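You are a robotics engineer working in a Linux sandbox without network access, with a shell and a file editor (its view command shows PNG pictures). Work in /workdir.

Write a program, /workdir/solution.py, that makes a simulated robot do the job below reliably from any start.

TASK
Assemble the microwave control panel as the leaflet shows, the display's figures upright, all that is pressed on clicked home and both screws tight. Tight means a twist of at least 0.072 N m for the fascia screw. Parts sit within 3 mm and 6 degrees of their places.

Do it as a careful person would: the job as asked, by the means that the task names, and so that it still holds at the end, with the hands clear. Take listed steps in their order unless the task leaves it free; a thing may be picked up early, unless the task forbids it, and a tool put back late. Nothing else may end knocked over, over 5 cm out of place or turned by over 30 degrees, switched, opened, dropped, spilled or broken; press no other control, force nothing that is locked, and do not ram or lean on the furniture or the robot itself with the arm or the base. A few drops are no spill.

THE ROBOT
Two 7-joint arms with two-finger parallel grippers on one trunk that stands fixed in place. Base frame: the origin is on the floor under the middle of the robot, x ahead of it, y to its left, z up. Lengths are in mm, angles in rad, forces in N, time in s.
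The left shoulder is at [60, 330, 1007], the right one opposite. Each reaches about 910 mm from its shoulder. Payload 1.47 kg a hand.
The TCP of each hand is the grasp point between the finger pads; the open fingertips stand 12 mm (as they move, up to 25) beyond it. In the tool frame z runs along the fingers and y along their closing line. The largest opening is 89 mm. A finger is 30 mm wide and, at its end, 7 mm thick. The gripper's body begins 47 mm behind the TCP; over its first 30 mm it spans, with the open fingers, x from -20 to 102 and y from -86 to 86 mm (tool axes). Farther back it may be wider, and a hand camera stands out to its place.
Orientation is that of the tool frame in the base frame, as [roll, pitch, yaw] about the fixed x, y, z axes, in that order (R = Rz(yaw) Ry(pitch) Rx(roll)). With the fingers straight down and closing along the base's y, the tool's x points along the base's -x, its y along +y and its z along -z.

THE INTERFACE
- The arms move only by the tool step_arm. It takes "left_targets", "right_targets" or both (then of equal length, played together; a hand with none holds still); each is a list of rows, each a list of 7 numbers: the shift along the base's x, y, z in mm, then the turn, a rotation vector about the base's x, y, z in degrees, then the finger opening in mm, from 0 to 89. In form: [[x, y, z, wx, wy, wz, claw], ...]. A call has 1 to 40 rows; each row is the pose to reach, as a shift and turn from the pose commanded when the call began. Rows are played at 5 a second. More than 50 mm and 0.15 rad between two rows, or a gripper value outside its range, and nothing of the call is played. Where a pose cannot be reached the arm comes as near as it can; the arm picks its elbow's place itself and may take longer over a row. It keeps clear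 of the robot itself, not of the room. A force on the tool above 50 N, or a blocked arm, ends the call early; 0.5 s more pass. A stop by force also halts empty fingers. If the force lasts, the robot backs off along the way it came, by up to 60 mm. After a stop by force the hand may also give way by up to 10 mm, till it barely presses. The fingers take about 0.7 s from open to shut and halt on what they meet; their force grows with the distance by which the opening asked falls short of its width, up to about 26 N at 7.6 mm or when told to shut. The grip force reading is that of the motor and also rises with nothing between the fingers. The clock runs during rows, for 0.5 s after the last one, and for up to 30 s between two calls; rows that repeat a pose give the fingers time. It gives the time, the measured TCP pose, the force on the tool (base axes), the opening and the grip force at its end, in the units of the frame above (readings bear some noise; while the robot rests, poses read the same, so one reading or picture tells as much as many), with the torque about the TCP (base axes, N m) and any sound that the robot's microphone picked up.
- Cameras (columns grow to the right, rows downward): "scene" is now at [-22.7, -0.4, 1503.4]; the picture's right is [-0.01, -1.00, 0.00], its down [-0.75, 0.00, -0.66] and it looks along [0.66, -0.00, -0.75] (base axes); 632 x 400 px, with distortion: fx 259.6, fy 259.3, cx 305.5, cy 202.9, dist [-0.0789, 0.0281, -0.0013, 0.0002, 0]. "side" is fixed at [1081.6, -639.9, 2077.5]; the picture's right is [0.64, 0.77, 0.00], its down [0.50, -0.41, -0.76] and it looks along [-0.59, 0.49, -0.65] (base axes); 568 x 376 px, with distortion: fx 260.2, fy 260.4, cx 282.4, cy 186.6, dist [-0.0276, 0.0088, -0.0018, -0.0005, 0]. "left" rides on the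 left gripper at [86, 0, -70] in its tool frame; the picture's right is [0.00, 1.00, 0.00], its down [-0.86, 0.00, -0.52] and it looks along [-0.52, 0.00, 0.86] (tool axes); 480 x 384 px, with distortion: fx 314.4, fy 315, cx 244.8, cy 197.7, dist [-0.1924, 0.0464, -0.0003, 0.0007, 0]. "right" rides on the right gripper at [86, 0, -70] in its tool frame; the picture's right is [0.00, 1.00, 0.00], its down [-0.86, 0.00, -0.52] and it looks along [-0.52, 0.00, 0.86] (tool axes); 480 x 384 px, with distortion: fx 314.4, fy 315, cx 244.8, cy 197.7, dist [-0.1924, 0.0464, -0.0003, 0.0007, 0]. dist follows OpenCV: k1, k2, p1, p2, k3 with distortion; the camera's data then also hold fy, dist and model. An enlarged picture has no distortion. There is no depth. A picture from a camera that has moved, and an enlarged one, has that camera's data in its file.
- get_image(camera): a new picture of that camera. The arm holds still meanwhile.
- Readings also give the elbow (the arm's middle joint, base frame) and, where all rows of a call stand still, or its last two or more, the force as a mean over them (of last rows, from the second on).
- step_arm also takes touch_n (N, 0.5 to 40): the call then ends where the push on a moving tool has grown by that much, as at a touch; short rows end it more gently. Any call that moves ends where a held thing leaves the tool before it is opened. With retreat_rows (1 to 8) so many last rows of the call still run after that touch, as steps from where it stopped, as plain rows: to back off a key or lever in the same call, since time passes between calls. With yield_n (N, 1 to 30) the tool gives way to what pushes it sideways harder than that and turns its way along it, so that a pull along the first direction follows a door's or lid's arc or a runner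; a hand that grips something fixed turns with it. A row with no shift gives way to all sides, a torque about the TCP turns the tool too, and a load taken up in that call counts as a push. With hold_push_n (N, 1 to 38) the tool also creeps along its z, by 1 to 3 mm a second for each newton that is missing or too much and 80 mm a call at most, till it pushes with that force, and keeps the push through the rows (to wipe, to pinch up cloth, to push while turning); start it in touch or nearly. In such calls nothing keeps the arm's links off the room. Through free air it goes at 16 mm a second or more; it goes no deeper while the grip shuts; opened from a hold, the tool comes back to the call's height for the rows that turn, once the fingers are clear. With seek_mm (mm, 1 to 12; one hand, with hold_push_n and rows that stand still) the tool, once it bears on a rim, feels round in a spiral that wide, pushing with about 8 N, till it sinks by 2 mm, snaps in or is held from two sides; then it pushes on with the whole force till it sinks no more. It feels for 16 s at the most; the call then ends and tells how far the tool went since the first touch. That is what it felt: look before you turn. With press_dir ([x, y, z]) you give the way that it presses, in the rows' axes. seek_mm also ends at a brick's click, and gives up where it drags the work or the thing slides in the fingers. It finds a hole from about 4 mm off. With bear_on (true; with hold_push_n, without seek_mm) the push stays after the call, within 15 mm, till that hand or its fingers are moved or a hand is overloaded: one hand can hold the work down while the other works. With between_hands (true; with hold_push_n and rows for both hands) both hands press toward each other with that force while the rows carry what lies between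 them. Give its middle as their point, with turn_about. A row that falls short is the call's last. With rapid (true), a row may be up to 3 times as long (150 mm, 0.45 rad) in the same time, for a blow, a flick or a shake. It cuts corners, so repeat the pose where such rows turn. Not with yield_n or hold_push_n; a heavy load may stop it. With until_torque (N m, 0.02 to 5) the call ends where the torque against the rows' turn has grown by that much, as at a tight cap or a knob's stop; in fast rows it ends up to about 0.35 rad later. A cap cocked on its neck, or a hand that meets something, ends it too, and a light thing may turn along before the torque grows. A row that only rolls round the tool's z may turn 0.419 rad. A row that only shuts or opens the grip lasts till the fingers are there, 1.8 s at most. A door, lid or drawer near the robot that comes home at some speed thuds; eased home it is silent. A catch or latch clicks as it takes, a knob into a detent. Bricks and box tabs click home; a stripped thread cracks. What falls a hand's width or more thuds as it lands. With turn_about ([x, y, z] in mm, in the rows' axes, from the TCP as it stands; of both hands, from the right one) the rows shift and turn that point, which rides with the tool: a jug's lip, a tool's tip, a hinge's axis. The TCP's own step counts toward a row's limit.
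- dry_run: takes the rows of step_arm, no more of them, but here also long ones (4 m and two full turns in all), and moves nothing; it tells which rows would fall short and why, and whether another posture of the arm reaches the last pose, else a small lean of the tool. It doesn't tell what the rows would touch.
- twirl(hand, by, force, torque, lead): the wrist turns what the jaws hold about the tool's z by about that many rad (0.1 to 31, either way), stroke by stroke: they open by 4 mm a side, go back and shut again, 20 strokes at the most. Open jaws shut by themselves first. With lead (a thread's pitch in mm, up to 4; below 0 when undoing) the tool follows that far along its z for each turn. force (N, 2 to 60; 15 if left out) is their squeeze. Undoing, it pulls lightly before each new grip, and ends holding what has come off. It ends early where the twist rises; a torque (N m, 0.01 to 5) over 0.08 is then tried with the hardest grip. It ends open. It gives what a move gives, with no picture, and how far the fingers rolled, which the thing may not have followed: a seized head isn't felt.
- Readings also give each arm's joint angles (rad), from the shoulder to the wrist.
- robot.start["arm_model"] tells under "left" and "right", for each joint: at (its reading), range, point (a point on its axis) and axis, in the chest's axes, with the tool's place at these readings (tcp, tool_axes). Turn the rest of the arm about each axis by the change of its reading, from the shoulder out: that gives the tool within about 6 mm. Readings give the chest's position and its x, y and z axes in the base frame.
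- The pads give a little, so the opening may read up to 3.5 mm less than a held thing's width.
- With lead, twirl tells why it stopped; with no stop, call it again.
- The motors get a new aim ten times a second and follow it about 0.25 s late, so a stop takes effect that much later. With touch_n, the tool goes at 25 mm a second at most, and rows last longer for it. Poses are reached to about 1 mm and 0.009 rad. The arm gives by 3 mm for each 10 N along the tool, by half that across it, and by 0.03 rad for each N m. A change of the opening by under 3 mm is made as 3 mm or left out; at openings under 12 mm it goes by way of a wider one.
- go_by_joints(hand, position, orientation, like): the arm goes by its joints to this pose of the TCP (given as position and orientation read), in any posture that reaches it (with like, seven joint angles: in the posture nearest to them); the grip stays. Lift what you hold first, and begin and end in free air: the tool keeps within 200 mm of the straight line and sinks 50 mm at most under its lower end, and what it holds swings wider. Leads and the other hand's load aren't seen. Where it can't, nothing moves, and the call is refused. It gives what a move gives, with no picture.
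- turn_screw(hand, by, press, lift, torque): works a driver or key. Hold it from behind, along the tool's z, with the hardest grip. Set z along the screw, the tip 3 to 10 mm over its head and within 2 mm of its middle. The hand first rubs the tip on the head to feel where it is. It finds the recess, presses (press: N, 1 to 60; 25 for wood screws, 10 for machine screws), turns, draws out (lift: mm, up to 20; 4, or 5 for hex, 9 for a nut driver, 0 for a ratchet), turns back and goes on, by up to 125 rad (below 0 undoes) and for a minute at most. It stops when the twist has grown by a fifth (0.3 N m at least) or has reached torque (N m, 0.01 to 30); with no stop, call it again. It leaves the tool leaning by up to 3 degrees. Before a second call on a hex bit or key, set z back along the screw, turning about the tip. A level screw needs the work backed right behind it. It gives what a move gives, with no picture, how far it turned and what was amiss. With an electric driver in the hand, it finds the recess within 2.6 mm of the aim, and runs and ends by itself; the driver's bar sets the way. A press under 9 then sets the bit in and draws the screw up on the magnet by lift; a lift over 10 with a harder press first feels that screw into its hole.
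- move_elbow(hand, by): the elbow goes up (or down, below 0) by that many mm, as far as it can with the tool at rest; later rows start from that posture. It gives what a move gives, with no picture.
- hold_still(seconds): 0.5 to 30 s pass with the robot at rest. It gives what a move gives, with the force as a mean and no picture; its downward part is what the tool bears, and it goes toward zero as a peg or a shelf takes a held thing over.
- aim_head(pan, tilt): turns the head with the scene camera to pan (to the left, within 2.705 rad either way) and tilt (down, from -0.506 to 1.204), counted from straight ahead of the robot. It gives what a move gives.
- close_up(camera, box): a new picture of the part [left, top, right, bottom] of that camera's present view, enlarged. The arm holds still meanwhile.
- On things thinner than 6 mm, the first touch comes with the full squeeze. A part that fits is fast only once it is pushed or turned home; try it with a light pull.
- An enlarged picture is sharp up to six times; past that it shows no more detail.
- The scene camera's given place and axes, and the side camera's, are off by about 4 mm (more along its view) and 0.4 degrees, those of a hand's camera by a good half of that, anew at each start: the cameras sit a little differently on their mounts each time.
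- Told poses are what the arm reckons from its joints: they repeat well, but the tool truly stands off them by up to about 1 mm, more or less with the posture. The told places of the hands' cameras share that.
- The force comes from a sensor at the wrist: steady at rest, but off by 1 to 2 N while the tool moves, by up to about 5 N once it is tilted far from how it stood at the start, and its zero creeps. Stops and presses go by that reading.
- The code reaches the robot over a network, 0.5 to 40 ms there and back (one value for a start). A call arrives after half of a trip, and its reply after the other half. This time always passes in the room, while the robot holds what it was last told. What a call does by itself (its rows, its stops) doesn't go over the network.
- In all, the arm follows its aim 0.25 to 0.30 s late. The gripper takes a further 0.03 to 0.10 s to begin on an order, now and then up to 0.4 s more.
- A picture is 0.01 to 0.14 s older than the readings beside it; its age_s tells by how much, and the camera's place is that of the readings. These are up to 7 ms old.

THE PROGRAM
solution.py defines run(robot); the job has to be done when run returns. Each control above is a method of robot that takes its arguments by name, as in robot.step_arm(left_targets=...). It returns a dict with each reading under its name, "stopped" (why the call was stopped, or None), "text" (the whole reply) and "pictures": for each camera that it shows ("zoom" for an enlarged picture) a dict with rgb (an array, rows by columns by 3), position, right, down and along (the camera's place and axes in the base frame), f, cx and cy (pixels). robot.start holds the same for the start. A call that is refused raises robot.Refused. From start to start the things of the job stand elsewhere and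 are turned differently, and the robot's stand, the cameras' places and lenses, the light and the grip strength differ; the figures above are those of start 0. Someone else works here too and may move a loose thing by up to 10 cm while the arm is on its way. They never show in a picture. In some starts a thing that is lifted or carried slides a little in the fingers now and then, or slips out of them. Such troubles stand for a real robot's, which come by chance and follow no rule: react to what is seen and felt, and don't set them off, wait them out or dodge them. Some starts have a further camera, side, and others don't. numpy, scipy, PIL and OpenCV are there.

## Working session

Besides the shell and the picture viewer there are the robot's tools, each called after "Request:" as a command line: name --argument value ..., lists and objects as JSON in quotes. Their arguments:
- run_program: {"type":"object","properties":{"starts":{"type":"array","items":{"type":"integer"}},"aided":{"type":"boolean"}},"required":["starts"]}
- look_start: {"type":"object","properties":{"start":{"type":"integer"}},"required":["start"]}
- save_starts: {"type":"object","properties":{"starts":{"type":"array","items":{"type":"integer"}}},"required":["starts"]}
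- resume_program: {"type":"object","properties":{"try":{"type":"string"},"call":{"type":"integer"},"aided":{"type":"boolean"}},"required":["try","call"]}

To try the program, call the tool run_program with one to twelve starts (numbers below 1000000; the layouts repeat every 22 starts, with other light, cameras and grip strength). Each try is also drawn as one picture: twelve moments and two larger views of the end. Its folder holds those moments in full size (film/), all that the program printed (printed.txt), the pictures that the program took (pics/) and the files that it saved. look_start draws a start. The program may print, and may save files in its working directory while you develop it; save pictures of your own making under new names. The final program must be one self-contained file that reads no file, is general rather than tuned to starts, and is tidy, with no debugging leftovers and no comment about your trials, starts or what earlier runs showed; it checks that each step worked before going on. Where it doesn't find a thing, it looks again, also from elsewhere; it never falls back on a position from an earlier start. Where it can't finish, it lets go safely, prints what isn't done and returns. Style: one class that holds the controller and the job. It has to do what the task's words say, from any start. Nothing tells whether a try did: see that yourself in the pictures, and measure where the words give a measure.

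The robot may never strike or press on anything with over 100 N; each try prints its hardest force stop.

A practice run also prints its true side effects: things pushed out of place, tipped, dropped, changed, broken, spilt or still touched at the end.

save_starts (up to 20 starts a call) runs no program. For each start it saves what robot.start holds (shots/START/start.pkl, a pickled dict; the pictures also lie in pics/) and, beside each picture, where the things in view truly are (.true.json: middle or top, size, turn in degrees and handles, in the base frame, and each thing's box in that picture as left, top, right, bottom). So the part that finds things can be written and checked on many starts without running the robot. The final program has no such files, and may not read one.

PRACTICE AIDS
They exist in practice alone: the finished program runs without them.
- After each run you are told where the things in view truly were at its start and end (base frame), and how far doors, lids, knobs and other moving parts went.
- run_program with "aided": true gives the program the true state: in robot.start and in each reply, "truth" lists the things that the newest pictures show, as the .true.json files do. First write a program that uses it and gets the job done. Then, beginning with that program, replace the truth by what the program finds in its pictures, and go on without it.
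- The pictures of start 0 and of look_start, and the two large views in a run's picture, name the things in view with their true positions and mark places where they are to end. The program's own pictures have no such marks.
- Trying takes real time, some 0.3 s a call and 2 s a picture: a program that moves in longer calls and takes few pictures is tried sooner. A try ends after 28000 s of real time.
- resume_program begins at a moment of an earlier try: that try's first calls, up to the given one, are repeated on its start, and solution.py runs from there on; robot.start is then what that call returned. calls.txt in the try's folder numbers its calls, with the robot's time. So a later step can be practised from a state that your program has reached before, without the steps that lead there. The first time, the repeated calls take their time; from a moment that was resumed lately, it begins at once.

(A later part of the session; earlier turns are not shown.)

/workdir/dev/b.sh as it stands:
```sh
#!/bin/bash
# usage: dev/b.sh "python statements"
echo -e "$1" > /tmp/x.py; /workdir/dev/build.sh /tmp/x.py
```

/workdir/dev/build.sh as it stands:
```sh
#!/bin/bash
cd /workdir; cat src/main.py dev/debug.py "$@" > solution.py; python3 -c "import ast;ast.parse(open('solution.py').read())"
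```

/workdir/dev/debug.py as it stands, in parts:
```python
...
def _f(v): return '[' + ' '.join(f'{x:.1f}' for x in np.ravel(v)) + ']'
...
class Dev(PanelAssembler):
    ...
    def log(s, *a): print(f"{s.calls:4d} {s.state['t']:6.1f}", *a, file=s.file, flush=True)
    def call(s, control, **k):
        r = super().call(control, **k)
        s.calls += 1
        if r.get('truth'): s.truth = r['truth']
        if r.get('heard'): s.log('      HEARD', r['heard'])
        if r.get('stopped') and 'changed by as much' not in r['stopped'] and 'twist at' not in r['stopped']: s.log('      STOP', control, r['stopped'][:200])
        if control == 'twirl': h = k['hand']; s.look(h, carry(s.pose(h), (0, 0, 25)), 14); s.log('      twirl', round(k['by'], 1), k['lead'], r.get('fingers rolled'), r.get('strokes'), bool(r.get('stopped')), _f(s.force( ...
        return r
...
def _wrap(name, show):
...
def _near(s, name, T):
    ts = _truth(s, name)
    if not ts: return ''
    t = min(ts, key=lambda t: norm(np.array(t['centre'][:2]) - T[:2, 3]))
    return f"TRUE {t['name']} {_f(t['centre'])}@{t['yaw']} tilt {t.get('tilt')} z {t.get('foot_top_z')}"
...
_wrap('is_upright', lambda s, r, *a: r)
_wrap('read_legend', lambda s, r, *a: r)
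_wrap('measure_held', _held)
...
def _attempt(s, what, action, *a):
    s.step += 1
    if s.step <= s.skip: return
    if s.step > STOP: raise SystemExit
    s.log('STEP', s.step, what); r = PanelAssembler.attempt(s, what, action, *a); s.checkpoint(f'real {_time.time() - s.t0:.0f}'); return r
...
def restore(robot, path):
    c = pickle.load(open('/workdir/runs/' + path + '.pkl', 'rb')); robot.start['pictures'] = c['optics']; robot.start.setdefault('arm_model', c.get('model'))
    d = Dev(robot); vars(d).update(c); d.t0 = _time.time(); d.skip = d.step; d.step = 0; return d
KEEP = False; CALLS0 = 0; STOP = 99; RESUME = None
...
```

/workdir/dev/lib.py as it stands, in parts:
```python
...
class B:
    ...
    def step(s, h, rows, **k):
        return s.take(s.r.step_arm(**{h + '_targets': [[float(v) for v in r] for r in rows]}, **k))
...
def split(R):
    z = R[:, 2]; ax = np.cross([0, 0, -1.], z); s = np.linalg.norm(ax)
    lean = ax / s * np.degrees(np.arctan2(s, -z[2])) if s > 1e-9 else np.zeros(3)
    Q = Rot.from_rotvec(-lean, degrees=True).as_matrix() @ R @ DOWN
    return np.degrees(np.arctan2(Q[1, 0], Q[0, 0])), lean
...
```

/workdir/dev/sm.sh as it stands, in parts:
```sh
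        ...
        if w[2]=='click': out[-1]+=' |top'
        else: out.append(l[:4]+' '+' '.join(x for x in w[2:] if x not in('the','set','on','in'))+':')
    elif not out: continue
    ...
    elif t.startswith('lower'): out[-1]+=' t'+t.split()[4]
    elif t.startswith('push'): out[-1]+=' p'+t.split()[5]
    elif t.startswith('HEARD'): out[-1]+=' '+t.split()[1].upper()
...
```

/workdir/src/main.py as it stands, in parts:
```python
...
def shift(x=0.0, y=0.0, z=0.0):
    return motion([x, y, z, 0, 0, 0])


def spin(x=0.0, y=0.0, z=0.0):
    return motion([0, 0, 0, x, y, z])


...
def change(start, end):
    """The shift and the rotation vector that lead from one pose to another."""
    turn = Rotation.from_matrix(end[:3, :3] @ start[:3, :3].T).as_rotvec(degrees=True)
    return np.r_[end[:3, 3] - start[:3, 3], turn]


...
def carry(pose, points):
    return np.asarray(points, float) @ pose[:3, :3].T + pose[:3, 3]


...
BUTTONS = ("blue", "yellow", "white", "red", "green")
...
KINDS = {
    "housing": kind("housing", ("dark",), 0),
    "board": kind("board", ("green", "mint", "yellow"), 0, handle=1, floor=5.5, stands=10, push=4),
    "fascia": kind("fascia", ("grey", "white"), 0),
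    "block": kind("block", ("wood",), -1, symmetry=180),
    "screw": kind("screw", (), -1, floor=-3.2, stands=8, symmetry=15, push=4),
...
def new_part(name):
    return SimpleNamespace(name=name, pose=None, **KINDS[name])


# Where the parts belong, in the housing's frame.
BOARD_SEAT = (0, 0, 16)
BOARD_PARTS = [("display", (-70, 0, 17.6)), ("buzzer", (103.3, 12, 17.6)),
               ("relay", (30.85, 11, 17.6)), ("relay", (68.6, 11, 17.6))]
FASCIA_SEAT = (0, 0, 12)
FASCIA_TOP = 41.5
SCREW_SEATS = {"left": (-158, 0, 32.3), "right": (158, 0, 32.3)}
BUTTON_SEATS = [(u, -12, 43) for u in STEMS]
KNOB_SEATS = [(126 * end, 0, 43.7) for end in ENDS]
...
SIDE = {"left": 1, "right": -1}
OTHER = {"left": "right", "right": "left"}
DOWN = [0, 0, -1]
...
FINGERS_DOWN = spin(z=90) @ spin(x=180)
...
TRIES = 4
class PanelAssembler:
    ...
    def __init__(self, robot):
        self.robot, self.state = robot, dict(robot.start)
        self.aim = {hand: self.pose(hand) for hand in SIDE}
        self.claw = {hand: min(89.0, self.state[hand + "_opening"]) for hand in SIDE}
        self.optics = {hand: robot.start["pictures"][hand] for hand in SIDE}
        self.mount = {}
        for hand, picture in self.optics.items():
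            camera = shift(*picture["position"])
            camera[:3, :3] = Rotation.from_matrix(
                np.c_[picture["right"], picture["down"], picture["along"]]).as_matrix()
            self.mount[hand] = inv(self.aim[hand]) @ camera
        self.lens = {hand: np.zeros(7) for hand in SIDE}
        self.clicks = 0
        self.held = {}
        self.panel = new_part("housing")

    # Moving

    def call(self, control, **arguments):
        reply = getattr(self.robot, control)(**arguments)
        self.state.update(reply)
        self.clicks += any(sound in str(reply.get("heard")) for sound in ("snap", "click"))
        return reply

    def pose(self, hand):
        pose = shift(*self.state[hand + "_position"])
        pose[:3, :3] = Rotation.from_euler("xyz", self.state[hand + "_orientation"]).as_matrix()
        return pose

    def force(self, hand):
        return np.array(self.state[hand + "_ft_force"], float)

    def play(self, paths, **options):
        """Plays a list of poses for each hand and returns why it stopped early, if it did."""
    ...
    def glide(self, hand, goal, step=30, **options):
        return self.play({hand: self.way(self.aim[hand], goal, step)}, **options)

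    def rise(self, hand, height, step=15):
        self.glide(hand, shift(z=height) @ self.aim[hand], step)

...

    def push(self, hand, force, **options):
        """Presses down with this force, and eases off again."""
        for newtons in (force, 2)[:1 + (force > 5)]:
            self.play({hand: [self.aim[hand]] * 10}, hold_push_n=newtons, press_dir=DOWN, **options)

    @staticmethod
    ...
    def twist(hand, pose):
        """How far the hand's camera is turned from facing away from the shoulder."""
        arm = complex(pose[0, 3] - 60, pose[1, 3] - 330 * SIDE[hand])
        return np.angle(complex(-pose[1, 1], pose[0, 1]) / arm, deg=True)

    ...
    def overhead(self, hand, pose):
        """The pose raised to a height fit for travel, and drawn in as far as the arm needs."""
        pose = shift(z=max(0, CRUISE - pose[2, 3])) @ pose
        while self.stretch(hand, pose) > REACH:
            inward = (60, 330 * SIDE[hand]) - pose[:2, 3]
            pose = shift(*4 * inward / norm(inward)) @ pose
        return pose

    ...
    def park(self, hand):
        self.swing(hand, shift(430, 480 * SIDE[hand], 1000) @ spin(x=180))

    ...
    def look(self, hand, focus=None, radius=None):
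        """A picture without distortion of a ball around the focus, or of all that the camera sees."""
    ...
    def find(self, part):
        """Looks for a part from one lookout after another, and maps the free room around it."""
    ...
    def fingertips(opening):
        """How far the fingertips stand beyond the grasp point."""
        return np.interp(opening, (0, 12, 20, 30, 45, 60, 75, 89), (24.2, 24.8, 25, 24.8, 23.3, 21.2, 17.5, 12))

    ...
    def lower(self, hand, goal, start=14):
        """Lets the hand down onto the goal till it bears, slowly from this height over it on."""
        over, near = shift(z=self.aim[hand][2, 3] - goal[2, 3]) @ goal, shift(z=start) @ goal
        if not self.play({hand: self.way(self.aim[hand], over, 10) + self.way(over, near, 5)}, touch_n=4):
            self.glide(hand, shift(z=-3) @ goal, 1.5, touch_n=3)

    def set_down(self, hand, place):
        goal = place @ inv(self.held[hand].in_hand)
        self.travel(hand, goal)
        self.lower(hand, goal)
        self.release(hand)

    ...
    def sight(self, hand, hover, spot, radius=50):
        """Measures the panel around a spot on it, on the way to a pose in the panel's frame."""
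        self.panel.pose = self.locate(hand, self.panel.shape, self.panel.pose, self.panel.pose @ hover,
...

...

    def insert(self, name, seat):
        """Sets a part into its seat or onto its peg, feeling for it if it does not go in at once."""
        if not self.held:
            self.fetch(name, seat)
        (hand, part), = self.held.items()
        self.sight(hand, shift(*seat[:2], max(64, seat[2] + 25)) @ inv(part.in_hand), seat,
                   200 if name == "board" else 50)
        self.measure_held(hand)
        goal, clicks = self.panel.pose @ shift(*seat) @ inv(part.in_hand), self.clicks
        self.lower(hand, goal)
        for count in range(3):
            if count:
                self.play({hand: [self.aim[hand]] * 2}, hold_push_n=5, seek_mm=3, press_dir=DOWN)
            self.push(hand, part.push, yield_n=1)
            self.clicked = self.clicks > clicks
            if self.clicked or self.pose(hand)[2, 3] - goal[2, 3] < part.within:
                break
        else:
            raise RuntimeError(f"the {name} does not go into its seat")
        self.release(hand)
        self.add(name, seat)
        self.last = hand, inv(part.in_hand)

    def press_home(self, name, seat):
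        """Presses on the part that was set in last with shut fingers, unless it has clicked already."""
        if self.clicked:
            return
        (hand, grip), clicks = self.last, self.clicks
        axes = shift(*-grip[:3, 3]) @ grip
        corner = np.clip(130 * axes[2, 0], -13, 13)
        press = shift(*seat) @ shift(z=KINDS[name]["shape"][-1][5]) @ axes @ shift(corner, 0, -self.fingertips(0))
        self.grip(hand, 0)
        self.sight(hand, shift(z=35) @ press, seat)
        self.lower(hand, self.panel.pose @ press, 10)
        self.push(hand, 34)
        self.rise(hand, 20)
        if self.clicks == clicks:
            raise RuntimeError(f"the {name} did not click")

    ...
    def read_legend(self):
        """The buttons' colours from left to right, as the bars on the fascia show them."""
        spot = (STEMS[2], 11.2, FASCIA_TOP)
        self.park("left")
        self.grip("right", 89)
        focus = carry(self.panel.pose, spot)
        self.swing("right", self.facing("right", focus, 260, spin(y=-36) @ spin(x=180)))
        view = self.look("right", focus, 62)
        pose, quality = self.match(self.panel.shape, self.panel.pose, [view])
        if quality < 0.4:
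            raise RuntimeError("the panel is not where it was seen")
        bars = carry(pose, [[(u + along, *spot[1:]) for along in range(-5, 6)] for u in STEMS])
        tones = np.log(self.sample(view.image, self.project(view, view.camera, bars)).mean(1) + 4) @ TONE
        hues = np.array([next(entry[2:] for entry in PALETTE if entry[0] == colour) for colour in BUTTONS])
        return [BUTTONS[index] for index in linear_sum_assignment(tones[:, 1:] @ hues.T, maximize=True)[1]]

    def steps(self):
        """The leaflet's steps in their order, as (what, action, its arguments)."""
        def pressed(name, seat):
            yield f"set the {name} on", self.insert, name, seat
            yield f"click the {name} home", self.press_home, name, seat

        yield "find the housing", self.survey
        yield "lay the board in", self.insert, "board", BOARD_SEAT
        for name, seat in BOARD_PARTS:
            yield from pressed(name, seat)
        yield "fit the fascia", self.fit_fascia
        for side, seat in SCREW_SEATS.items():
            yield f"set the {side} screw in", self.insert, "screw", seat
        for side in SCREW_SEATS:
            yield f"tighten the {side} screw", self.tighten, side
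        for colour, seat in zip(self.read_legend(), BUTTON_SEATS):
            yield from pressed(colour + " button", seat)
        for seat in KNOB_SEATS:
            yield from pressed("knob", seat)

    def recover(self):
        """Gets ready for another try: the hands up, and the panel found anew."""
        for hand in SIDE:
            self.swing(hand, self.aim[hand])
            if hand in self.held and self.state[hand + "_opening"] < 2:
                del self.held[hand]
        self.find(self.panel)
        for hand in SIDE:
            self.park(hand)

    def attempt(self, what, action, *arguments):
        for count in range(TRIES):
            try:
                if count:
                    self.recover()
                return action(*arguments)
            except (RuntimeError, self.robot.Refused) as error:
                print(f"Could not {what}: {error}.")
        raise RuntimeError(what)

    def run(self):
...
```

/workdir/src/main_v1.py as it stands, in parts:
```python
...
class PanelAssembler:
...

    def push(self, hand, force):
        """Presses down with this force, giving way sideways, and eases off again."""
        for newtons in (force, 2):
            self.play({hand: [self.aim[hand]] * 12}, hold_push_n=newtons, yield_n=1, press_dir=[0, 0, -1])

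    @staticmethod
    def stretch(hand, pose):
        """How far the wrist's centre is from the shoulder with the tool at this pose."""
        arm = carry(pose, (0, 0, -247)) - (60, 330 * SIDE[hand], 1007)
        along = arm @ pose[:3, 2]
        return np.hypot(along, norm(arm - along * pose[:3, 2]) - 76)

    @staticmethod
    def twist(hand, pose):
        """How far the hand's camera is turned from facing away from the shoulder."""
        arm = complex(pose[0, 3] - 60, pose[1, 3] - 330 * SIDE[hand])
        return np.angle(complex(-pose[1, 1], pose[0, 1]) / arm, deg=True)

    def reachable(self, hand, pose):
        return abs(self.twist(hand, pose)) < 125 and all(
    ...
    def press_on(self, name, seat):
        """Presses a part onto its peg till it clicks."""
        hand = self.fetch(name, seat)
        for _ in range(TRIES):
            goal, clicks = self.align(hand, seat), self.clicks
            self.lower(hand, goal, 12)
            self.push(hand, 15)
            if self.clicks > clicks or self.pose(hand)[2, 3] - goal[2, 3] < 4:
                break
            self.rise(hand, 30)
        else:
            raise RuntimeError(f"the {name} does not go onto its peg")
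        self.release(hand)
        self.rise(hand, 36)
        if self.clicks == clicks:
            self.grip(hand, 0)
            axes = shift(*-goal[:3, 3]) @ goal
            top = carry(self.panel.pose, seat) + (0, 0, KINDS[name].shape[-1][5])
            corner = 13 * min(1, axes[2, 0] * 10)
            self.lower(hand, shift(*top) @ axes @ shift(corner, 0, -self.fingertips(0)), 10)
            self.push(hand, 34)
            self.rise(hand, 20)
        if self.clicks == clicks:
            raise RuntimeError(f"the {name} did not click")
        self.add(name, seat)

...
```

```bash
cd /workdir && cat > /tmp/e.py <<'EOF'
def run(robot):
    s = restore(robot, '042_start3/cp184')
    name, seat = 'relay', BOARD_PARTS[3][1]
    hand, grip = s.last
    axes = shift(*-grip[:3, 3]) @ grip
    corner = np.clip(130 * axes[2, 0], -13, 13)
    press = shift(*seat) @ shift(z=KINDS[name]["shape"][-1][5]) @ axes @ shift(corner, 0, -s.fingertips(0))
    s.grip(hand, 0)
    s.sight(hand, shift(z=35) @ press, seat)
    s.lower(hand, s.panel.pose @ press, 10)
    goal = s.panel.pose @ press
    def show(tag):
        print(tag, _f(change(goal, s.pose(hand))), _f(s.force(hand)), s.state[hand + '_torque'], s.state.get('heard'), s.state.get('stopped'))
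    show('touch')
    out = goal[:2, 3] - (60, 330 * SIDE[hand]); out /= norm(out)
    for f in (10, 15, 20, 25, 30, 34):
        s.play({hand: [s.aim[hand]] * 10}, hold_push_n=f, press_dir=[*(-0.4 * out), -1]); show(f)
    s.play({hand: [s.aim[hand]] * 10}, hold_push_n=2, press_dir=[*(-0.4 * out), -1]); show(2)
    s.rise(hand, 30)
EOF
dev/build.sh /tmp/e.py
```

```text
(no output)
```

Request:
resume_program --try "042_start3" --call 184 --aided true

```text
start 3: the program ran to its end; ended at 294 s after 16 calls; force stops 0; side effects: none; picture: runs/044_start3/film.png
truly, at the start (base frame, mm): panel housing middle [611.0, 50.0, 759.0], turned -90.0 degrees; panel circuit board middle [749.0, 17.0, 768.0], turned -89.0 degrees; panel fascia middle [832.0, -16.0, 755.0], turned -86.0 degrees; display module middle [643.0, 307.0, 751.0], turned -116.0 degrees; plug-in relay middle [783.0, 197.0, 748.0], turned -71.0 degrees; plug-in relay middle [633.0, 391.0, 748.0], turned -59.0 degrees; buzzer middle [715.0, 407.0, 747.0], turned -118.0 degrees; blue panel button middle [575.0, -203.0, 746.0], turned -80.0 degrees; yellow panel button middle [542.0, -155.0, 746.0], turned -72.0 degrees; white panel button middle [525.0, -214.0, 746.0], turned -115.0 degrees; red panel button middle [693.0, -98.0, 746.0], turned -67.0 degrees; green panel button middle [559.0, -250.0, 746.0], turned -73.0 degrees; panel knob middle [730.0, 234.0, 748.0], turned -76.0 degrees; panel knob middle [858.0, 368.0, 748.0], turned -123.0 degrees; fascia screw middle [734.0, -177.0, 757.0], turned -82.0 degrees; fascia screw middle [738.0, -212.0, 757.0], turned -82.0 degrees
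truly, at the end (base frame, mm): panel housing middle [611.0, 50.0, 759.0], turned -90.0 degrees; panel circuit board middle [610.0, 51.0, 774.0], turned -90.0 degrees; panel fascia middle [832.0, -16.0, 755.0], turned -86.0 degrees; display module middle [611.0, 121.0, 770.0], turned -90.0 degrees; plug-in relay middle [621.0, -17.0, 767.0], turned -90.0 degrees; plug-in relay middle [621.0, 21.0, 767.0], turned -90.0 degrees; buzzer middle [622.0, -52.0, 765.0], turned -103.0 degrees; yellow panel button middle [542.0, -155.0, 746.0], turned -72.0 degrees; white panel button middle [525.0, -214.0, 746.0], turned -115.0 degrees; red panel button middle [693.0, -98.0, 746.0], turned -67.0 degrees; panel knob middle [730.0, 234.0, 748.0], turned -76.0 degrees; panel knob middle [858.0, 368.0, 748.0], turned -123.0 degrees; board rest middle [749.0, 17.0, 745.0], turned -89.0 degrees; fascia screw block middle [736.0, -195.0, 748.0], turned -82.0 degrees; purple screwdriver middle [746.0, -317.0, 755.0], turned 5.0 degrees; leaflet middle [1018.0, 36.0, 873.0], turned -80.0 degrees
touch [0.3 0.1 -0.3 0.2 -0.1 -0.2] [0.0 0.0 0.1] [-0.02, -0.02, 0.0] None stopped in row 9 (left hand): the force on the tool changed by as much as was asked; the commanded pose now lies on the row's line, as far along as the tool got
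10 [-0.6 0.2 -0.5 -0.3 -0.7 -0.2] [1.4 -0.4 10.4] [0.0, 0.08, 0.0] None None
15 [-0.4 0.3 -1.6 -0.4 -0.9 -0.2] [2.2 -1.3 14.3] [-0.01, 0.08, 0.01] snap None
20 [-0.6 0.5 -1.5 -0.7 -1.2 -0.1] [2.6 -1.6 19.5] [0.0, 0.14, 0.01] snap None
25 [-0.7 0.6 -1.6 -0.9 -1.4 -0.2] [2.1 -1.3 26.2] [-0.01, 0.22, 0.01] snap None
30 [-0.8 0.7 -1.6 -1.1 -1.7 -0.2] [2.0 -0.6 31.7] [0.04, 0.29, 0.0] snap None
34 [-0.9 0.7 -1.6 -1.2 -1.8 -0.2] [0.9 0.2 36.4] [0.05, 0.35, 0.0] snap None
2 [-0.1 0.3 -1.5 -0.1 -0.1 -0.1] [0.9 -0.8 2.2] [0.01, -0.01, 0.01] snap None
```

```bash
cd /workdir && cp src/main.py src/main_v2.py && python3 - <<'EOF'
import re
p='src/main.py'; s=open(p).read()
def rep(a,b,n=1):
    global s
    assert s.count(a)>=1, a
    s=s.replace(a,b) if n==0 else s.replace(a,b,n)

rep('''    def push(self, hand, force, **options):
        """Presses down with this force, and eases off again."""
        for newtons in (force, 2)[:1 + (force > 5)]:
            self.play({hand: [self.aim[hand]] * 10}, hold_push_n=newtons, press_dir=DOWN, **options)
''','''    def push(self, hand, force):
        """Presses what is held down with this force, giving way sideways, and eases off again."""
        for newtons in (force, 2)[:1 + (force > 5)]:
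            self.play({hand: [self.aim[hand]] * 10}, hold_push_n=newtons, press_dir=DOWN, yield_n=1)

    def press(self, hand):
        """Presses straight down, harder and harder till something clicks, and eases off again.

        The loaded arm bends outward, so it aims inward and takes back what sideways force remains.
        """
        inward = (60, 330 * SIDE[hand]) - self.aim[hand][:2, 3]
        way, free, clicks = [*(0.35 * inward / norm(inward)).tolist(), -1], self.force(hand), self.clicks
        for newtons in (14, 20, 26, 32, 37, 37):
            relief = shift(*(self.force(hand) - free)[:2] / 6)
            self.play({hand: [relief @ self.aim[hand]] * 8}, hold_push_n=newtons, press_dir=way)
            if self.clicks > clicks:
                break
        self.play({hand: [self.aim[hand]] * 8}, hold_push_n=2, press_dir=way)
''')
rep("self.push(hand, part.push, yield_n=1)","self.push(hand, part.push)")
rep("        self.push(hand, 34)\n","        self.press(hand)\n")

rep('''BOARD_SEAT = (0, 0, 16)
BOARD_PARTS = [("display", (-70, 0, 17.6)), ("buzzer", (103.3, 12, 17.6)),
               ("relay", (30.85, 11, 17.6)), ("relay", (68.6, 11, 17.6))]
''','''BOARD_SEAT = (0, 0, 16)
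BOARD_PARTS = {(-70, 0, 17.6): "display", (103.3, 12, 17.6): "buzzer",
               (30.85, 11, 17.6): "relay", (68.6, 11, 17.6): "relay"}
''')
rep('''        self.held = {}
        self.panel = new_part("housing")
''','''        self.held = {}
        self.loose = None
        self.panel = new_part("housing")
        self.names = {BOARD_SEAT: "board", **BOARD_PARTS, **dict.fromkeys(SCREW_SEATS.values(), "screw"),
                      **dict.fromkeys(KNOB_SEATS, "knob")}
''')
rep('''    def insert(self, name, seat):
        """Sets a part into its seat or onto its peg, feeling for it if it does not go in at once."""
        if not self.held:
''','''    def insert(self, seat):
        """Sets a part into its seat or onto its peg, feeling for it if it does not go in at once."""
        name = self.names[seat]
        if not self.held:
''')
rep('''            self.clicked = self.clicks > clicks
            if self.clicked or self.pose''','''            if self.clicks > clicks or self.pose''')
rep('''        self.last = hand, inv(part.in_hand)

    def press_home(self, name, seat):
        """Presses on the part that was set in last with shut fingers, unless it has clicked already."""
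        if self.clicked:
            return
        (hand, grip), clicks = self.last, self.clicks
''','''        self.loose = None if self.clicks > clicks else (hand, inv(part.in_hand))

    def press_home(self, seat):
        """Presses on the part that was set in last with shut fingers, unless it has clicked already."""
        if not self.loose:
            return
        (hand, grip), name, clicks = self.loose, self.names[seat], self.clicks
''')
rep('''        return [BUTTONS[index] for index in linear_sum_assignment(tones[:, 1:] @ hues.T, maximize=True)[1]]
''','''        for seat, index in zip(BUTTON_SEATS, linear_sum_assignment(tones[:, 1:] @ hues.T, maximize=True)[1]):
            self.names[seat] = BUTTONS[index] + " button"
''')
rep('''"""The buttons' colours from left to right, as the bars on the fascia show them."""''','''"""Learns which button belongs where from the coloured bars on the fascia."""''')
i=s.index("    def steps(self):"); j=s.index("def run(robot):")
s=s[:i]+'''    def steps(self):
        """The leaflet's steps in their order, as (what, action, its arguments)."""
        def pressed(what, seat):
            yield f"set {what} on", self.insert, seat
            yield f"click {what} home", self.press_home, seat

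        yield "find the housing", self.survey
        yield "lay the board in", self.insert, BOARD_SEAT
        for seat, name in BOARD_PARTS.items():
            yield from pressed(f"a {name}", seat)
        yield "fit the fascia", self.fit_fascia
        for side, seat in SCREW_SEATS.items():
            yield f"set the {side} screw in", self.insert, seat
        for side in SCREW_SEATS:
            yield f"tighten the {side} screw", self.tighten, side
        yield "read the buttons' colours", self.read_legend
        for number, seat in enumerate(BUTTON_SEATS, 1):
            yield from pressed(f"button {number}", seat)
        for number, seat in enumerate(KNOB_SEATS, 1):
            yield from pressed(f"knob {number}", seat)

    def lift_hands(self):
        """Takes the hands up, and notes whether a part has slipped out of them."""
        for hand in SIDE:
            self.glide(hand, self.overhead(hand, self.aim[hand]), 15)
            if hand in self.held and self.state[hand + "_opening"] < 2:
                del self.held[hand]

    def put_back(self):
        for hand, part in list(self.held.items()):
            self.set_down(hand, part.pose)

    def attempt(self, what, action, *arguments):
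        """Tries a step several times, with the panel found anew. Returns whether it worked."""
        for count in range(TRIES):
            try:
                if count:
                    self.lift_hands()
                    if count % 2 == 0:
                        self.put_back()
                    self.find(self.panel)
                action(*arguments)
                return True
            except (RuntimeError, self.robot.Refused) as error:
                print(f"Try {count + 1} to {what} failed: {error}.")
        return False

    def run(self):
        steps = list(self.steps())
        while steps and self.attempt(*steps[0]):
            steps.pop(0)
        for action in (self.lift_hands, self.put_back, lambda: self.park("left"), lambda: self.park("right")):
            try:
                action()
            except (RuntimeError, self.robot.Refused) as error:
                print(f"While leaving: {error}.")
        print("Not done: " + ", ".join(step[0] for step in steps) + "." if steps else "The panel is assembled.")


'''+s[j:]
open(p,'w').write(s)

p='dev/debug.py'; s=open(p).read()
rep("if s.step <= s.skip: return\n","if s.step <= s.skip: return True\n")
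rep("_wrap('read_legend', lambda s, r, *a: r)","_wrap('read_legend', lambda s, r, *a: [s.names[x].split()[0] for x in BUTTON_SEATS])\n_wrap('press', lambda s, r, h: f'0 err {_f(change(s.goal, s.pose(h)))}')")
rep("        if r.get('heard')","        if k.get('hold_push_n', 0) > 5: s.log('      hold', k['hold_push_n'], _f(s.force('left' if 'left_targets' in k else 'right')))\n        if r.get('heard')")
rep("vars(d).update(c);","vars(d).update(c); d.loose = c['loose'] if 'loose' in c else None if c.get('clicked') else c.get('last');")
open(p,'w').write(s)
p='dev/sm.sh'; s=open(p).read()
rep("    elif t.startswith('push')","    elif t.startswith('hold') and '|top' in out[-1]: out[-1]+=' h'+t.split()[1]\n    elif t.startswith('push') or t.startswith('press')")
rep("('the','set','on','in')","('the','set','on','in','a')")
open(p,'w').write(s)
EOF
dev/b.sh "RESUME='042_start3/cp184'"
```

```text
(no output)
```

Request:
resume_program --try "042_start3" --call 184 --aided true

```text
start 3: the program ran to its end; ended at 1340 s after 396 calls; force stops 0; side effects: none; picture: runs/045_start3/film.png
truly, at the start (base frame, mm): panel housing middle [611.0, 50.0, 759.0], turned -90.0 degrees; panel circuit board middle [749.0, 17.0, 768.0], turned -89.0 degrees; panel fascia middle [832.0, -16.0, 755.0], turned -86.0 degrees; display module middle [643.0, 307.0, 751.0], turned -116.0 degrees; plug-in relay middle [783.0, 197.0, 748.0], turned -71.0 degrees; plug-in relay middle [633.0, 391.0, 748.0], turned -59.0 degrees; buzzer middle [715.0, 407.0, 747.0], turned -118.0 degrees; blue panel button middle [575.0, -203.0, 746.0], turned -80.0 degrees; yellow panel button middle [542.0, -155.0, 746.0], turned -72.0 degrees; white panel button middle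 [525.0, -214.0, 746.0], turned -115.0 degrees; red panel button middle [693.0, -98.0, 746.0], turned -67.0 degrees; green panel button middle [559.0, -250.0, 746.0], turned -73.0 degrees; panel knob middle [730.0, 234.0, 748.0], turned -76.0 degrees; panel knob middle [858.0, 368.0, 748.0], turned -123.0 degrees; fascia screw middle [734.0, -177.0, 757.0], turned -82.0 degrees; fascia screw middle [738.0, -212.0, 757.0], turned -82.0 degrees
truly, at the end (base frame, mm): panel housing middle [608.0, 52.0, 759.0], turned -89.0 degrees; panel circuit board middle [607.0, 52.0, 774.0], turned -89.0 degrees; panel fascia middle [607.0, 52.0, 767.0], turned -89.0 degrees; display module middle [606.0, 122.0, 769.0], turned -89.0 degrees; plug-in relay middle [619.0, -16.0, 767.0], turned -89.0 degrees; plug-in relay middle [619.0, 22.0, 767.0], turned -89.0 degrees; buzzer middle [621.0, -51.0, 765.0], turned -103.0 degrees; yellow panel button middle [595.0, 40.0, 789.0], turned -71.0 degrees; white panel button middle [596.0, 14.0, 789.0], turned -53.0 degrees; red panel button middle [596.0, -12.0, 789.0], turned -6.0 degrees; green panel button middle [596.0, -38.0, 789.0], turned -11.0 degrees; panel knob middle [606.0, 178.0, 792.0], turned -60.0 degrees; panel knob middle [609.0, -74.0, 792.0], turned -153.0 degrees; fascia screw middle [610.0, -106.0, 777.0], turned -95.0 degrees; purple screwdriver middle [746.0, -317.0, 755.0], turned 5.0 degrees
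The panel is assembled.
```

```bash
cd /workdir; dev/sm.sh runs/045_start3; grep -E "twirl|STEP 1[45]|STOP" runs/045_start3/log.txt | cut -c1-260
```

```text
== runs/045_start3  577 1335.5 CHECKPOINT real 1409
 302  423.9 STEP 14 tighten the left screw
 314  476.6       twirl 10.7 0.8 10.681 5 False [-0.3 -0.2 -0.4] [610.0 208.0 780.0]@61.0 tilt 0 z [771.0, 789.0]
 316  524.5       twirl 10.7 0.8 10.681 6 False [-0.5 -0.3 -0.3] [610.0 208.0 779.0]@139.0 tilt 0 z [770.0, 788.0]
 319  571.3       twirl 9.4 0.01 9.425 6 False [-0.4 -0.3 -0.5] [609.0 208.0 778.0]@-55.0 tilt 0 z [769.0, 787.0]
 321  625.0       STOP twirl the arm has no room for the strokes
 322  625.0       twirl 9.4 0.01 5.445 9 True [-0.5 -0.2 -0.5] [609.0 211.0 777.0]@-37.0 tilt 0 z [768.0, 786.0]
 325  689.9       twirl 9.4 0.01 5.847 7 False [-0.5 -0.1 -0.1] [607.0 210.0 777.0]@-66.0 tilt 0 z [768.0, 786.0]
 328  749.5       twirl 9.4 0.01 9.425 8 False [-0.5 0.1 -0.5] [605.0 211.0 777.0]@-70.0 tilt 0 z [768.0, 786.0]
 331  762.9       twirl 9.4 0.01 0.297 2 True [-0.4 0.0 -0.4] [606.0 211.0 777.0]@-71.0 tilt 0 z [768.0, 786.0]
 333  805.7       twirl 9.4 0.01 9.425 5 False [-0.6 0.0 -0.4] [605.0 210.0 777.0]@-73.0 tilt 0 z [768.0, 786.0]
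 334  806.8 STEP 15 tighten the right screw
 346  858.5       twirl 10.7 0.8 10.681 5 False [0.4 0.2 0.0] [610.0 -105.0 780.0]@42.0 tilt 0 z [771.0, 789.0]
 348  897.0       twirl 10.7 0.8 10.681 5 False [0.5 0.6 -0.2] [610.0 -106.0 779.0]@152.0 tilt 0 z [770.0, 788.0]
 351  936.6       twirl 9.4 0.01 9.425 4 False [0.3 0.5 0.6] [610.0 -106.0 778.0]@-27.0 tilt 0 z [769.0, 787.0]
 354  989.1       twirl 9.4 0.01 7.61 5 True [0.3 1.1 0.1] [610.0 -106.0 777.0]@-91.0 tilt 0 z [768.0, 786.0]
 356 1020.6       twirl 9.4 0.01 9.425 4 False [0.1 1.2 0.0] [610.0 -106.0 777.0]@-95.0 tilt 0 z [768.0, 786.0]Traceback (most recent call last):
  File "<stdin>", line 7, in <module>
IndexError: list index out of range
```

View /workdir/runs/045_start3/film.png

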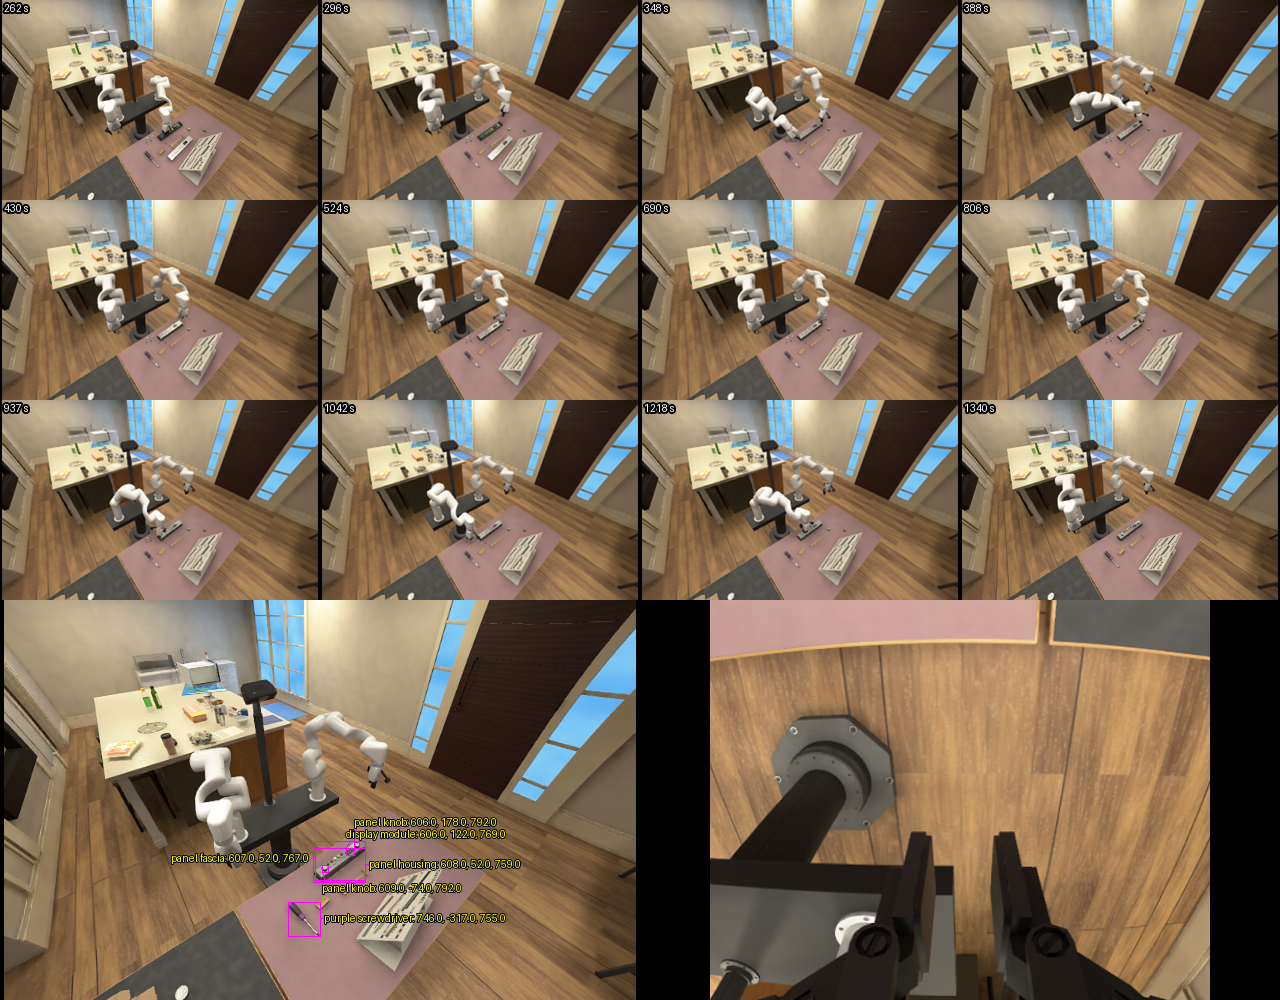

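```bash
cd /workdir && sed -i 's/for l in open(sys.argv\[1\]+.\/log.txt.):/out=["resumed:"]\nfor l in open(sys.argv[1]+"\/log.txt"):/' dev/sm.sh && dev/sm.sh runs/045_start3; grep -n twirl runs/045_start3/calls.txt | head -20; ls runs/045_start3/*.pkl | tr '\n' ' '
```

```text
== runs/045_start3  577 1335.5 CHECKPOINT real 1409
resumed: |top l.78 t-0.4 h14 h20 SNAP p-1.6
 196 fit fascia: l.85 l.94 l.75 l.81 a.96 a.59 a.89 a.67 sink 0.8
 250 left screw: f.97 r16 l.92 m.74 l.83 m.92 t-1.2 p-1.2
 277 right screw: f.95 r0 l.91 m.78 l.75 m.93 t-1.1 p-1.1
 302 tighten left screw: l.68 t-0.6 11/5@61 11/6@139 9/6@-55 STOP(twirl the arm has no room for the strokes) 5/9!@-37 6/7@-66 9/8@-70 0/2!@-71 9/5@-73
 334 tighten right screw: l.60 t-1.3 11/5@42 11/5@152 9/4@-27 8/5!@-91 9/4@-95
 357 read buttons' colours: r.78 bywrg
 361 button 1: f.72 r0 l.95 m.93 l.50 m.87 t0.6 SNAP p-0.8
 385 button 2: f.90 r0 l.95 m.93 l.75 m.85 t4.8 SNAP p-1.8
 424 button 3: f.92 r0 l.98 m.91 l.76 m.88 t3.9 SNAP p-1.9
 450 button 4: f.60 r0 l.91 m.90 l.70 m.84 t4.0 SNAP p-1.6
 476 button 5: f.96 r0 l.98 m.92 l.67 m.85 t0.2 SNAP p-1.0
 502 knob 1: f.87 l0 l.89 m.88 l.78 m.94 t1.1 p1.0 |top l.72 t-0.4 h14 h20 SNAP p-1.4
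 540 knob 2: f.81 l20 l.87 m.89 l.64 m.97 t1.2 p0.7 |top l.62 t-0.1 h14 SNAP p-1.2
313:313 476.6 s twirl
315:315 524.5 s twirl
318:318 571.3 s twirl
321:321 625.0 s twirl
324:324 689.9 s twirl
327:327 749.5 s twirl
330:330 762.9 s twirl
332:332 805.7 s twirl
345:345 858.5 s twirl
347:347 897.0 s twirl
350:350 936.6 s twirl
353:353 989.1 s twirl
355:355 1020.6 s twirl
runs/045_start3/cp196.pkl runs/045_start3/cp250.pkl runs/045_start3/cp277.pkl runs/045_start3/cp302.pkl runs/045_start3/cp334.pkl runs/045_start3/cp357.pkl runs/045_start3/cp361.pkl runs/045_start3/cp385.pkl runs/045_start3/cp424.pkl runs/045_start3/cp450.pkl runs/045_start3/cp476.pkl runs/045_start3/cp502.pkl runs/045_start3/cp528.pkl runs/045_start3/cp540.pkl runs/045_start3/cp566.pkl runs/045_start3/cp577.pkl 
```

```bash
cd /workdir && ls runs/001_start0 runs/001_start0/pics | head -60; ls /tmp/*.png /tmp/*.jpg 2>/dev/null | head -30
```

```text
runs/001_start0:
calls.txt
film
film.png
pics
printed.txt
solution.py
z0.png
z1.png
z2.png
z3.png
z4.png
z5.png
z6.png
z7.png

runs/001_start0/pics:
000_left.json
000_left.png
000_right.json
000_right.png
000_scene.json
000_scene.png
000_side.json
000_side.png
001_zoom.json
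001_zoom.png
002_zoom.json
002_zoom.png
003_zoom.json
003_zoom.png
004_zoom.json
004_zoom.png
005_zoom.json
005_zoom.png
006_zoom.json
006_zoom.png
007_zoom.json
007_zoom.png
008_zoom.json
008_zoom.png
/tmp/m.png
/tmp/m1.png
```

```bash
cd /workdir && python3 -c "
import cv2,numpy as np
ims=[cv2.imread(f'runs/001_start0/z{i}.png') for i in range(8)]
print([i.shape for i in ims])
ims=[cv2.resize(i,(632,400)) for i in ims]
cv2.imwrite('/tmp/m.png',np.vstack([np.hstack(ims[0:2]),np.hstack(ims[2:4])]))
"
```

```text
[(396, 632, 3), (396, 632, 3), (396, 632, 3), (396, 632, 3), (396, 632, 3), (396, 632, 3), (396, 632, 3), (396, 632, 3)]
```

View /tmp/m.png

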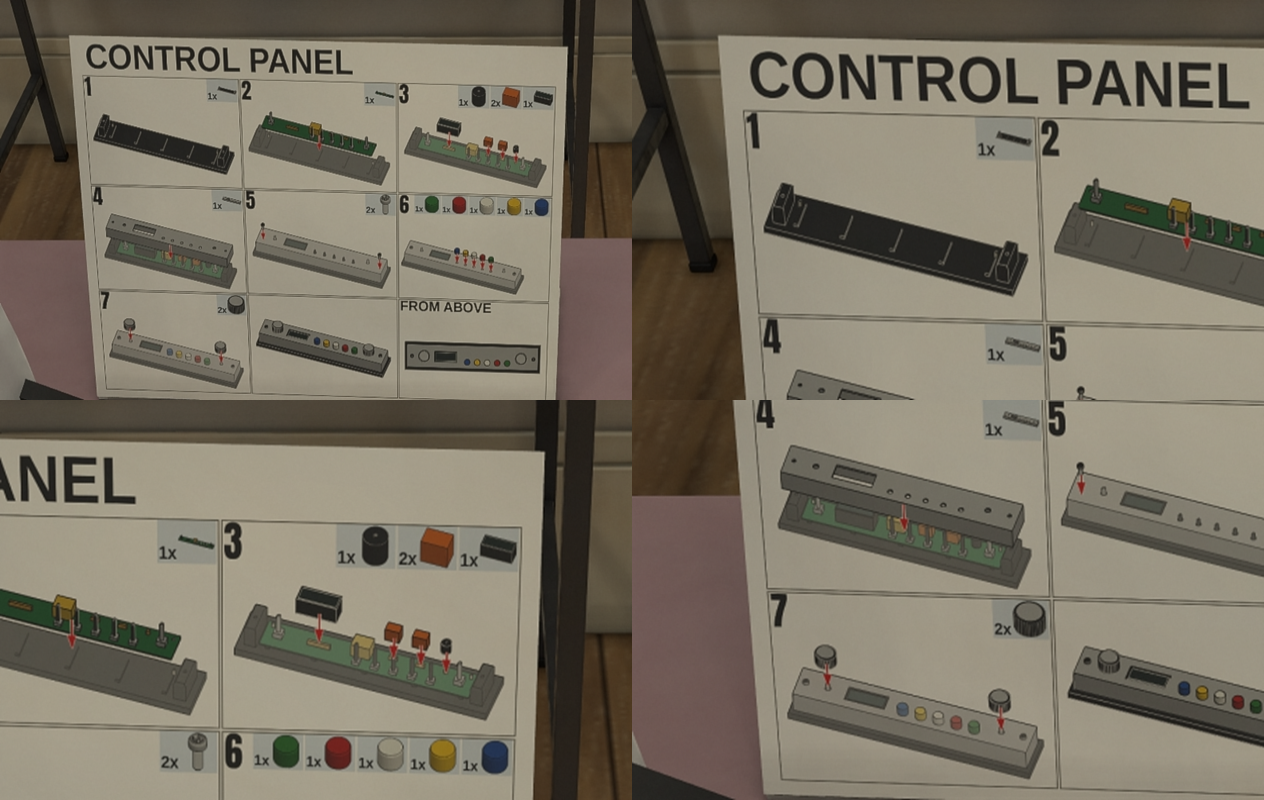

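```bash
cd /workdir && cat > /tmp/e.py <<'EOF'
def run(robot):
    s = restore(robot, '045_start3/cp302')
    hand = 'left'
    spot = (SCREW_SEATS[hand][0], 0, FASCIA_TOP)
    face = shift(*spot) @ FINGERS_DOWN @ shift(z=-s.fingertips(16))
    s.park(OTHER[hand]); s.grip(hand, 17)
    s.sight(hand, shift(z=40) @ face, spot)
    s.lower(hand, s.panel.pose @ face, 6)
    base = s.aim[hand] @ spin(z=s.twist(hand, s.aim[hand]))
    print('twist', s.twist(hand, s.aim[hand]), s.twist(hand, base), _f(change(s.panel.pose @ face, s.aim[hand])))
    def roll(a, b, step=20, **k):
        n = int(np.ceil(abs(b - a) / step))
        return s.play({hand: [base @ spin(z=x) for x in np.linspace(a, b, n + 1)[1:]]}, **k)
    def rd(): return f"F{_f(s.force(hand))} T{s.state[hand + '_torque']}"
    roll(-s.twist(hand, s.aim[hand]), -90)
    for i in range(14):
        a = rd()
        o = s.grip(hand, 0); b = rd(); g = s.state[hand + '_grip_force']
        roll(-90, 90); c = rd()
        s.call('hold_still', seconds=1); d = rd()
        s.grip(hand, 16); e = rd()
        roll(90, -90)
        s.look(hand, carry(s.pose(hand), (0, 0, 25)), 14)
        print(i, round(s.state['t']), 'open', a, '| shut', o, g, b, '| end', c, '| 1s', d, '| opened', e, _near(s, 'screw', s.pose(hand))[18:45], _f(change(base, s.pose(hand))[:3]))
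    s.rise(hand, 30)
EOF
dev/build.sh /tmp/e.py
```

```text
(no output)
```

Request:
resume_program --try "045_start3" --call 302 --aided true

```text
start 3: the program ran to its end; ended at 564 s after 95 calls; force stops 0; side effects: none; picture: runs/046_start3/film.png
truly, at the start (base frame, mm): panel housing middle [611.0, 50.0, 759.0], turned -90.0 degrees; panel circuit board middle [749.0, 17.0, 768.0], turned -89.0 degrees; panel fascia middle [832.0, -16.0, 755.0], turned -86.0 degrees; display module middle [643.0, 307.0, 751.0], turned -116.0 degrees; plug-in relay middle [783.0, 197.0, 748.0], turned -71.0 degrees; plug-in relay middle [633.0, 391.0, 748.0], turned -59.0 degrees; buzzer middle [715.0, 407.0, 747.0], turned -118.0 degrees; blue panel button middle [575.0, -203.0, 746.0], turned -80.0 degrees; yellow panel button middle [542.0, -155.0, 746.0], turned -72.0 degrees; white panel button middle [525.0, -214.0, 746.0], turned -115.0 degrees; red panel button middle [693.0, -98.0, 746.0], turned -67.0 degrees; green panel button middle [559.0, -250.0, 746.0], turned -73.0 degrees; panel knob middle [730.0, 234.0, 748.0], turned -76.0 degrees; panel knob middle [858.0, 368.0, 748.0], turned -123.0 degrees; fascia screw middle [734.0, -177.0, 757.0], turned -82.0 degrees; fascia screw middle [738.0, -212.0, 757.0], turned -82.0 degrees
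truly, at the end (base frame, mm): panel housing middle [610.0, 51.0, 759.0], turned -90.0 degrees; panel circuit board middle [610.0, 51.0, 774.0], turned -90.0 degrees; panel fascia middle [609.0, 51.0, 767.0], turned -90.0 degrees; display module middle [610.0, 121.0, 770.0], turned -90.0 degrees; plug-in relay middle [621.0, -17.0, 767.0], turned -90.0 degrees; plug-in relay middle [621.0, 21.0, 767.0], turned -90.0 degrees; buzzer middle [622.0, -52.0, 765.0], turned -103.0 degrees; yellow panel button middle [542.0, -155.0, 746.0], turned -72.0 degrees; white panel button middle [525.0, -214.0, 746.0], turned -115.0 degrees; red panel button middle [693.0, -98.0, 746.0], turned -67.0 degrees; panel knob middle [730.0, 234.0, 748.0], turned -76.0 degrees; panel knob middle [858.0, 368.0, 748.0], turned -123.0 degrees; fascia screw middle [610.0, 209.0, 777.0], turned -67.0 degrees; board rest middle [749.0, 17.0, 745.0], turned -89.0 degrees; purple screwdriver middle [746.0, -317.0, 755.0], turned 5.0 degrees; fascia screw block middle [736.0, -195.0, 748.0], turned -82.0 degrees
0.0] | shut 9.2 23.4 F[-1.1 0.1 -0.5] T[0.04, -0.04, -0.01] | end F[-2.3 -1.3 -0.2] T[-0.01, -0.02, 0.0] | 1s F[-2.2 -1.7 -0.2] T[-0.02, 0.02, -0.02] | opened F[-0.2 -0.1 -0.5] T[0.01, -0.04, 0.0] [609.0 209.0 779.0]@-42.0 t [-0.7 0.5 0.4]
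6 502 open F[-0.4 0.3 0.3] T[0.01, -0.08, 0.0] | shut 9.2 24.1 F[-1.5 -0.5 0.0] T[0.03, -0.07, -0.01] | end F[-0.5 0.2 -0.4] T[-0.02, -0.04, 0.03] | 1s F[0.1 -0.1 -0.5] T[-0.01, -0.07, 0.01] | opened F[-0.3 -0.1 -0.5] T[0.01, -0.06, 0.01] [610.0 209.0 779.0]@139.0 t [-0.3 0.3 0.3]
7 510 open F[-0.3 0.0 -0.4] T[-0.01, -0.04, 0.0] | shut 9.2 23.9 F[-1.9 0.2 -0.6] T[0.01, -0.01, 0.0] | end F[-2.0 -1.2 -0.3] T[-0.01, -0.02, 0.01] | 1s F[-2.2 -1.9 -0.2] T[0.03, 0.0, 0.01] | opened F[-0.4 0.0 -0.6] T[-0.02, -0.07, -0.01] [610.0 209.0 779.0]@-40.0 t [-0.8 0.1 0.0]
8 519 open F[-0.5 -0.2 -0.6] T[0.03, -0.07, -0.01] | shut 8.9 23.6 F[-1.6 -0.6 0.0] T[-0.01, -0.01, 0.0] | end F[-0.8 -0.8 -0.4] T[0.03, -0.09, 0.0] | 1s F[-0.6 -0.5 -0.5] T[0.05, -0.04, -0.01] | opened F[0.0 -0.1 -0.1] T[0.02, -0.04, 0.0] [610.0 209.0 778.0]@141.0 t [-0.4 0.0 0.1]
9 528 open F[-0.3 0.0 -0.2] T[0.02, -0.06, 0.0] | shut 8.9 23.6 F[-1.8 -0.1 -0.1] T[0.06, -0.01, 0.01] | end F[-1.2 0.4 -0.5] T[0.01, -0.1, 0.0] | 1s F[-0.6 -0.1 -0.5] T[0.03, -0.07, -0.01] | opened F[-0.3 -0.1 0.0] T[0.02, -0.08, 0.0] [610.0 209.0 778.0]@-38.0 t [-0.9 0.7 0.3]
10 537 open F[-0.6 0.0 0.0] T[0.05, -0.08, 0.0] | shut 8.9 23.7 F[-1.4 -0.9 -0.4] T[0.05, -0.05, 0.0] | end F[-0.9 0.6 -0.6] T[-0.02, -0.08, -0.01] | 1s F[-0.4 0.1 -0.6] T[0.06, -0.07, 0.0] | opened F[-0.5 -0.5 -0.1] T[0.03, -0.09, -0.01] [610.0 209.0 777.0]@142.0 t [-0.6 0.3 0.3]
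11 546 open F[-0.2 -0.1 -0.1] T[0.04, -0.07, -0.01] | shut 8.9 23.2 F[-1.9 -0.3 -0.1] T[0.05, -0.07, -0.01] | end F[-0.5 0.2 -0.6] T[0.07, -0.05, -0.01] | 1s F[0.0 -0.3 -0.6] T[0.06, -0.06, -0.01] | opened F[-0.6 -0.4 0.0] T[0.03, -0.06, -0.01] [610.0 209.0 777.0]@-38.0 t [-0.7 0.1 0.3]
12 554 open F[-0.4 0.0 -0.4] T[0.01, -0.05, 0.0] | shut 8.9 23.9 F[-1.5 0.1 -0.4] T[0.01, -0.02, 0.02] | end F[-3.1 -0.4 0.4] T[0.02, -0.01, 0.04] | 1s F[-3.1 -0.6 -0.1] T[-0.01, 0.0, 0.02] | opened F[-0.5 -0.1 -0.5] T[0.01, -0.08, 0.0] [610.0 209.0 777.0]@-66.0 t [-0.6 0.3 0.2]
13 563 open F[-0.6 -0.2 -0.4] T[0.03, -0.08, 0.0] | shut 8.9 23.8 F[-1.0 -0.5 -0.5] T[0.11, -0.02, 0.04] | end F[-2.0 -1.0 -0.4] T[0.04, -0.07, 0.06] | 1s F[-3.0 -1.6 -0.1] T[-0.03, 0.01, 0.01] | opened F[-0.5 -0.3 -0.5] T[0.04, -0.08, 0.0] [610.0 209.0 777.0]@-67.0 t [-0.7 0.1 0.3]
```

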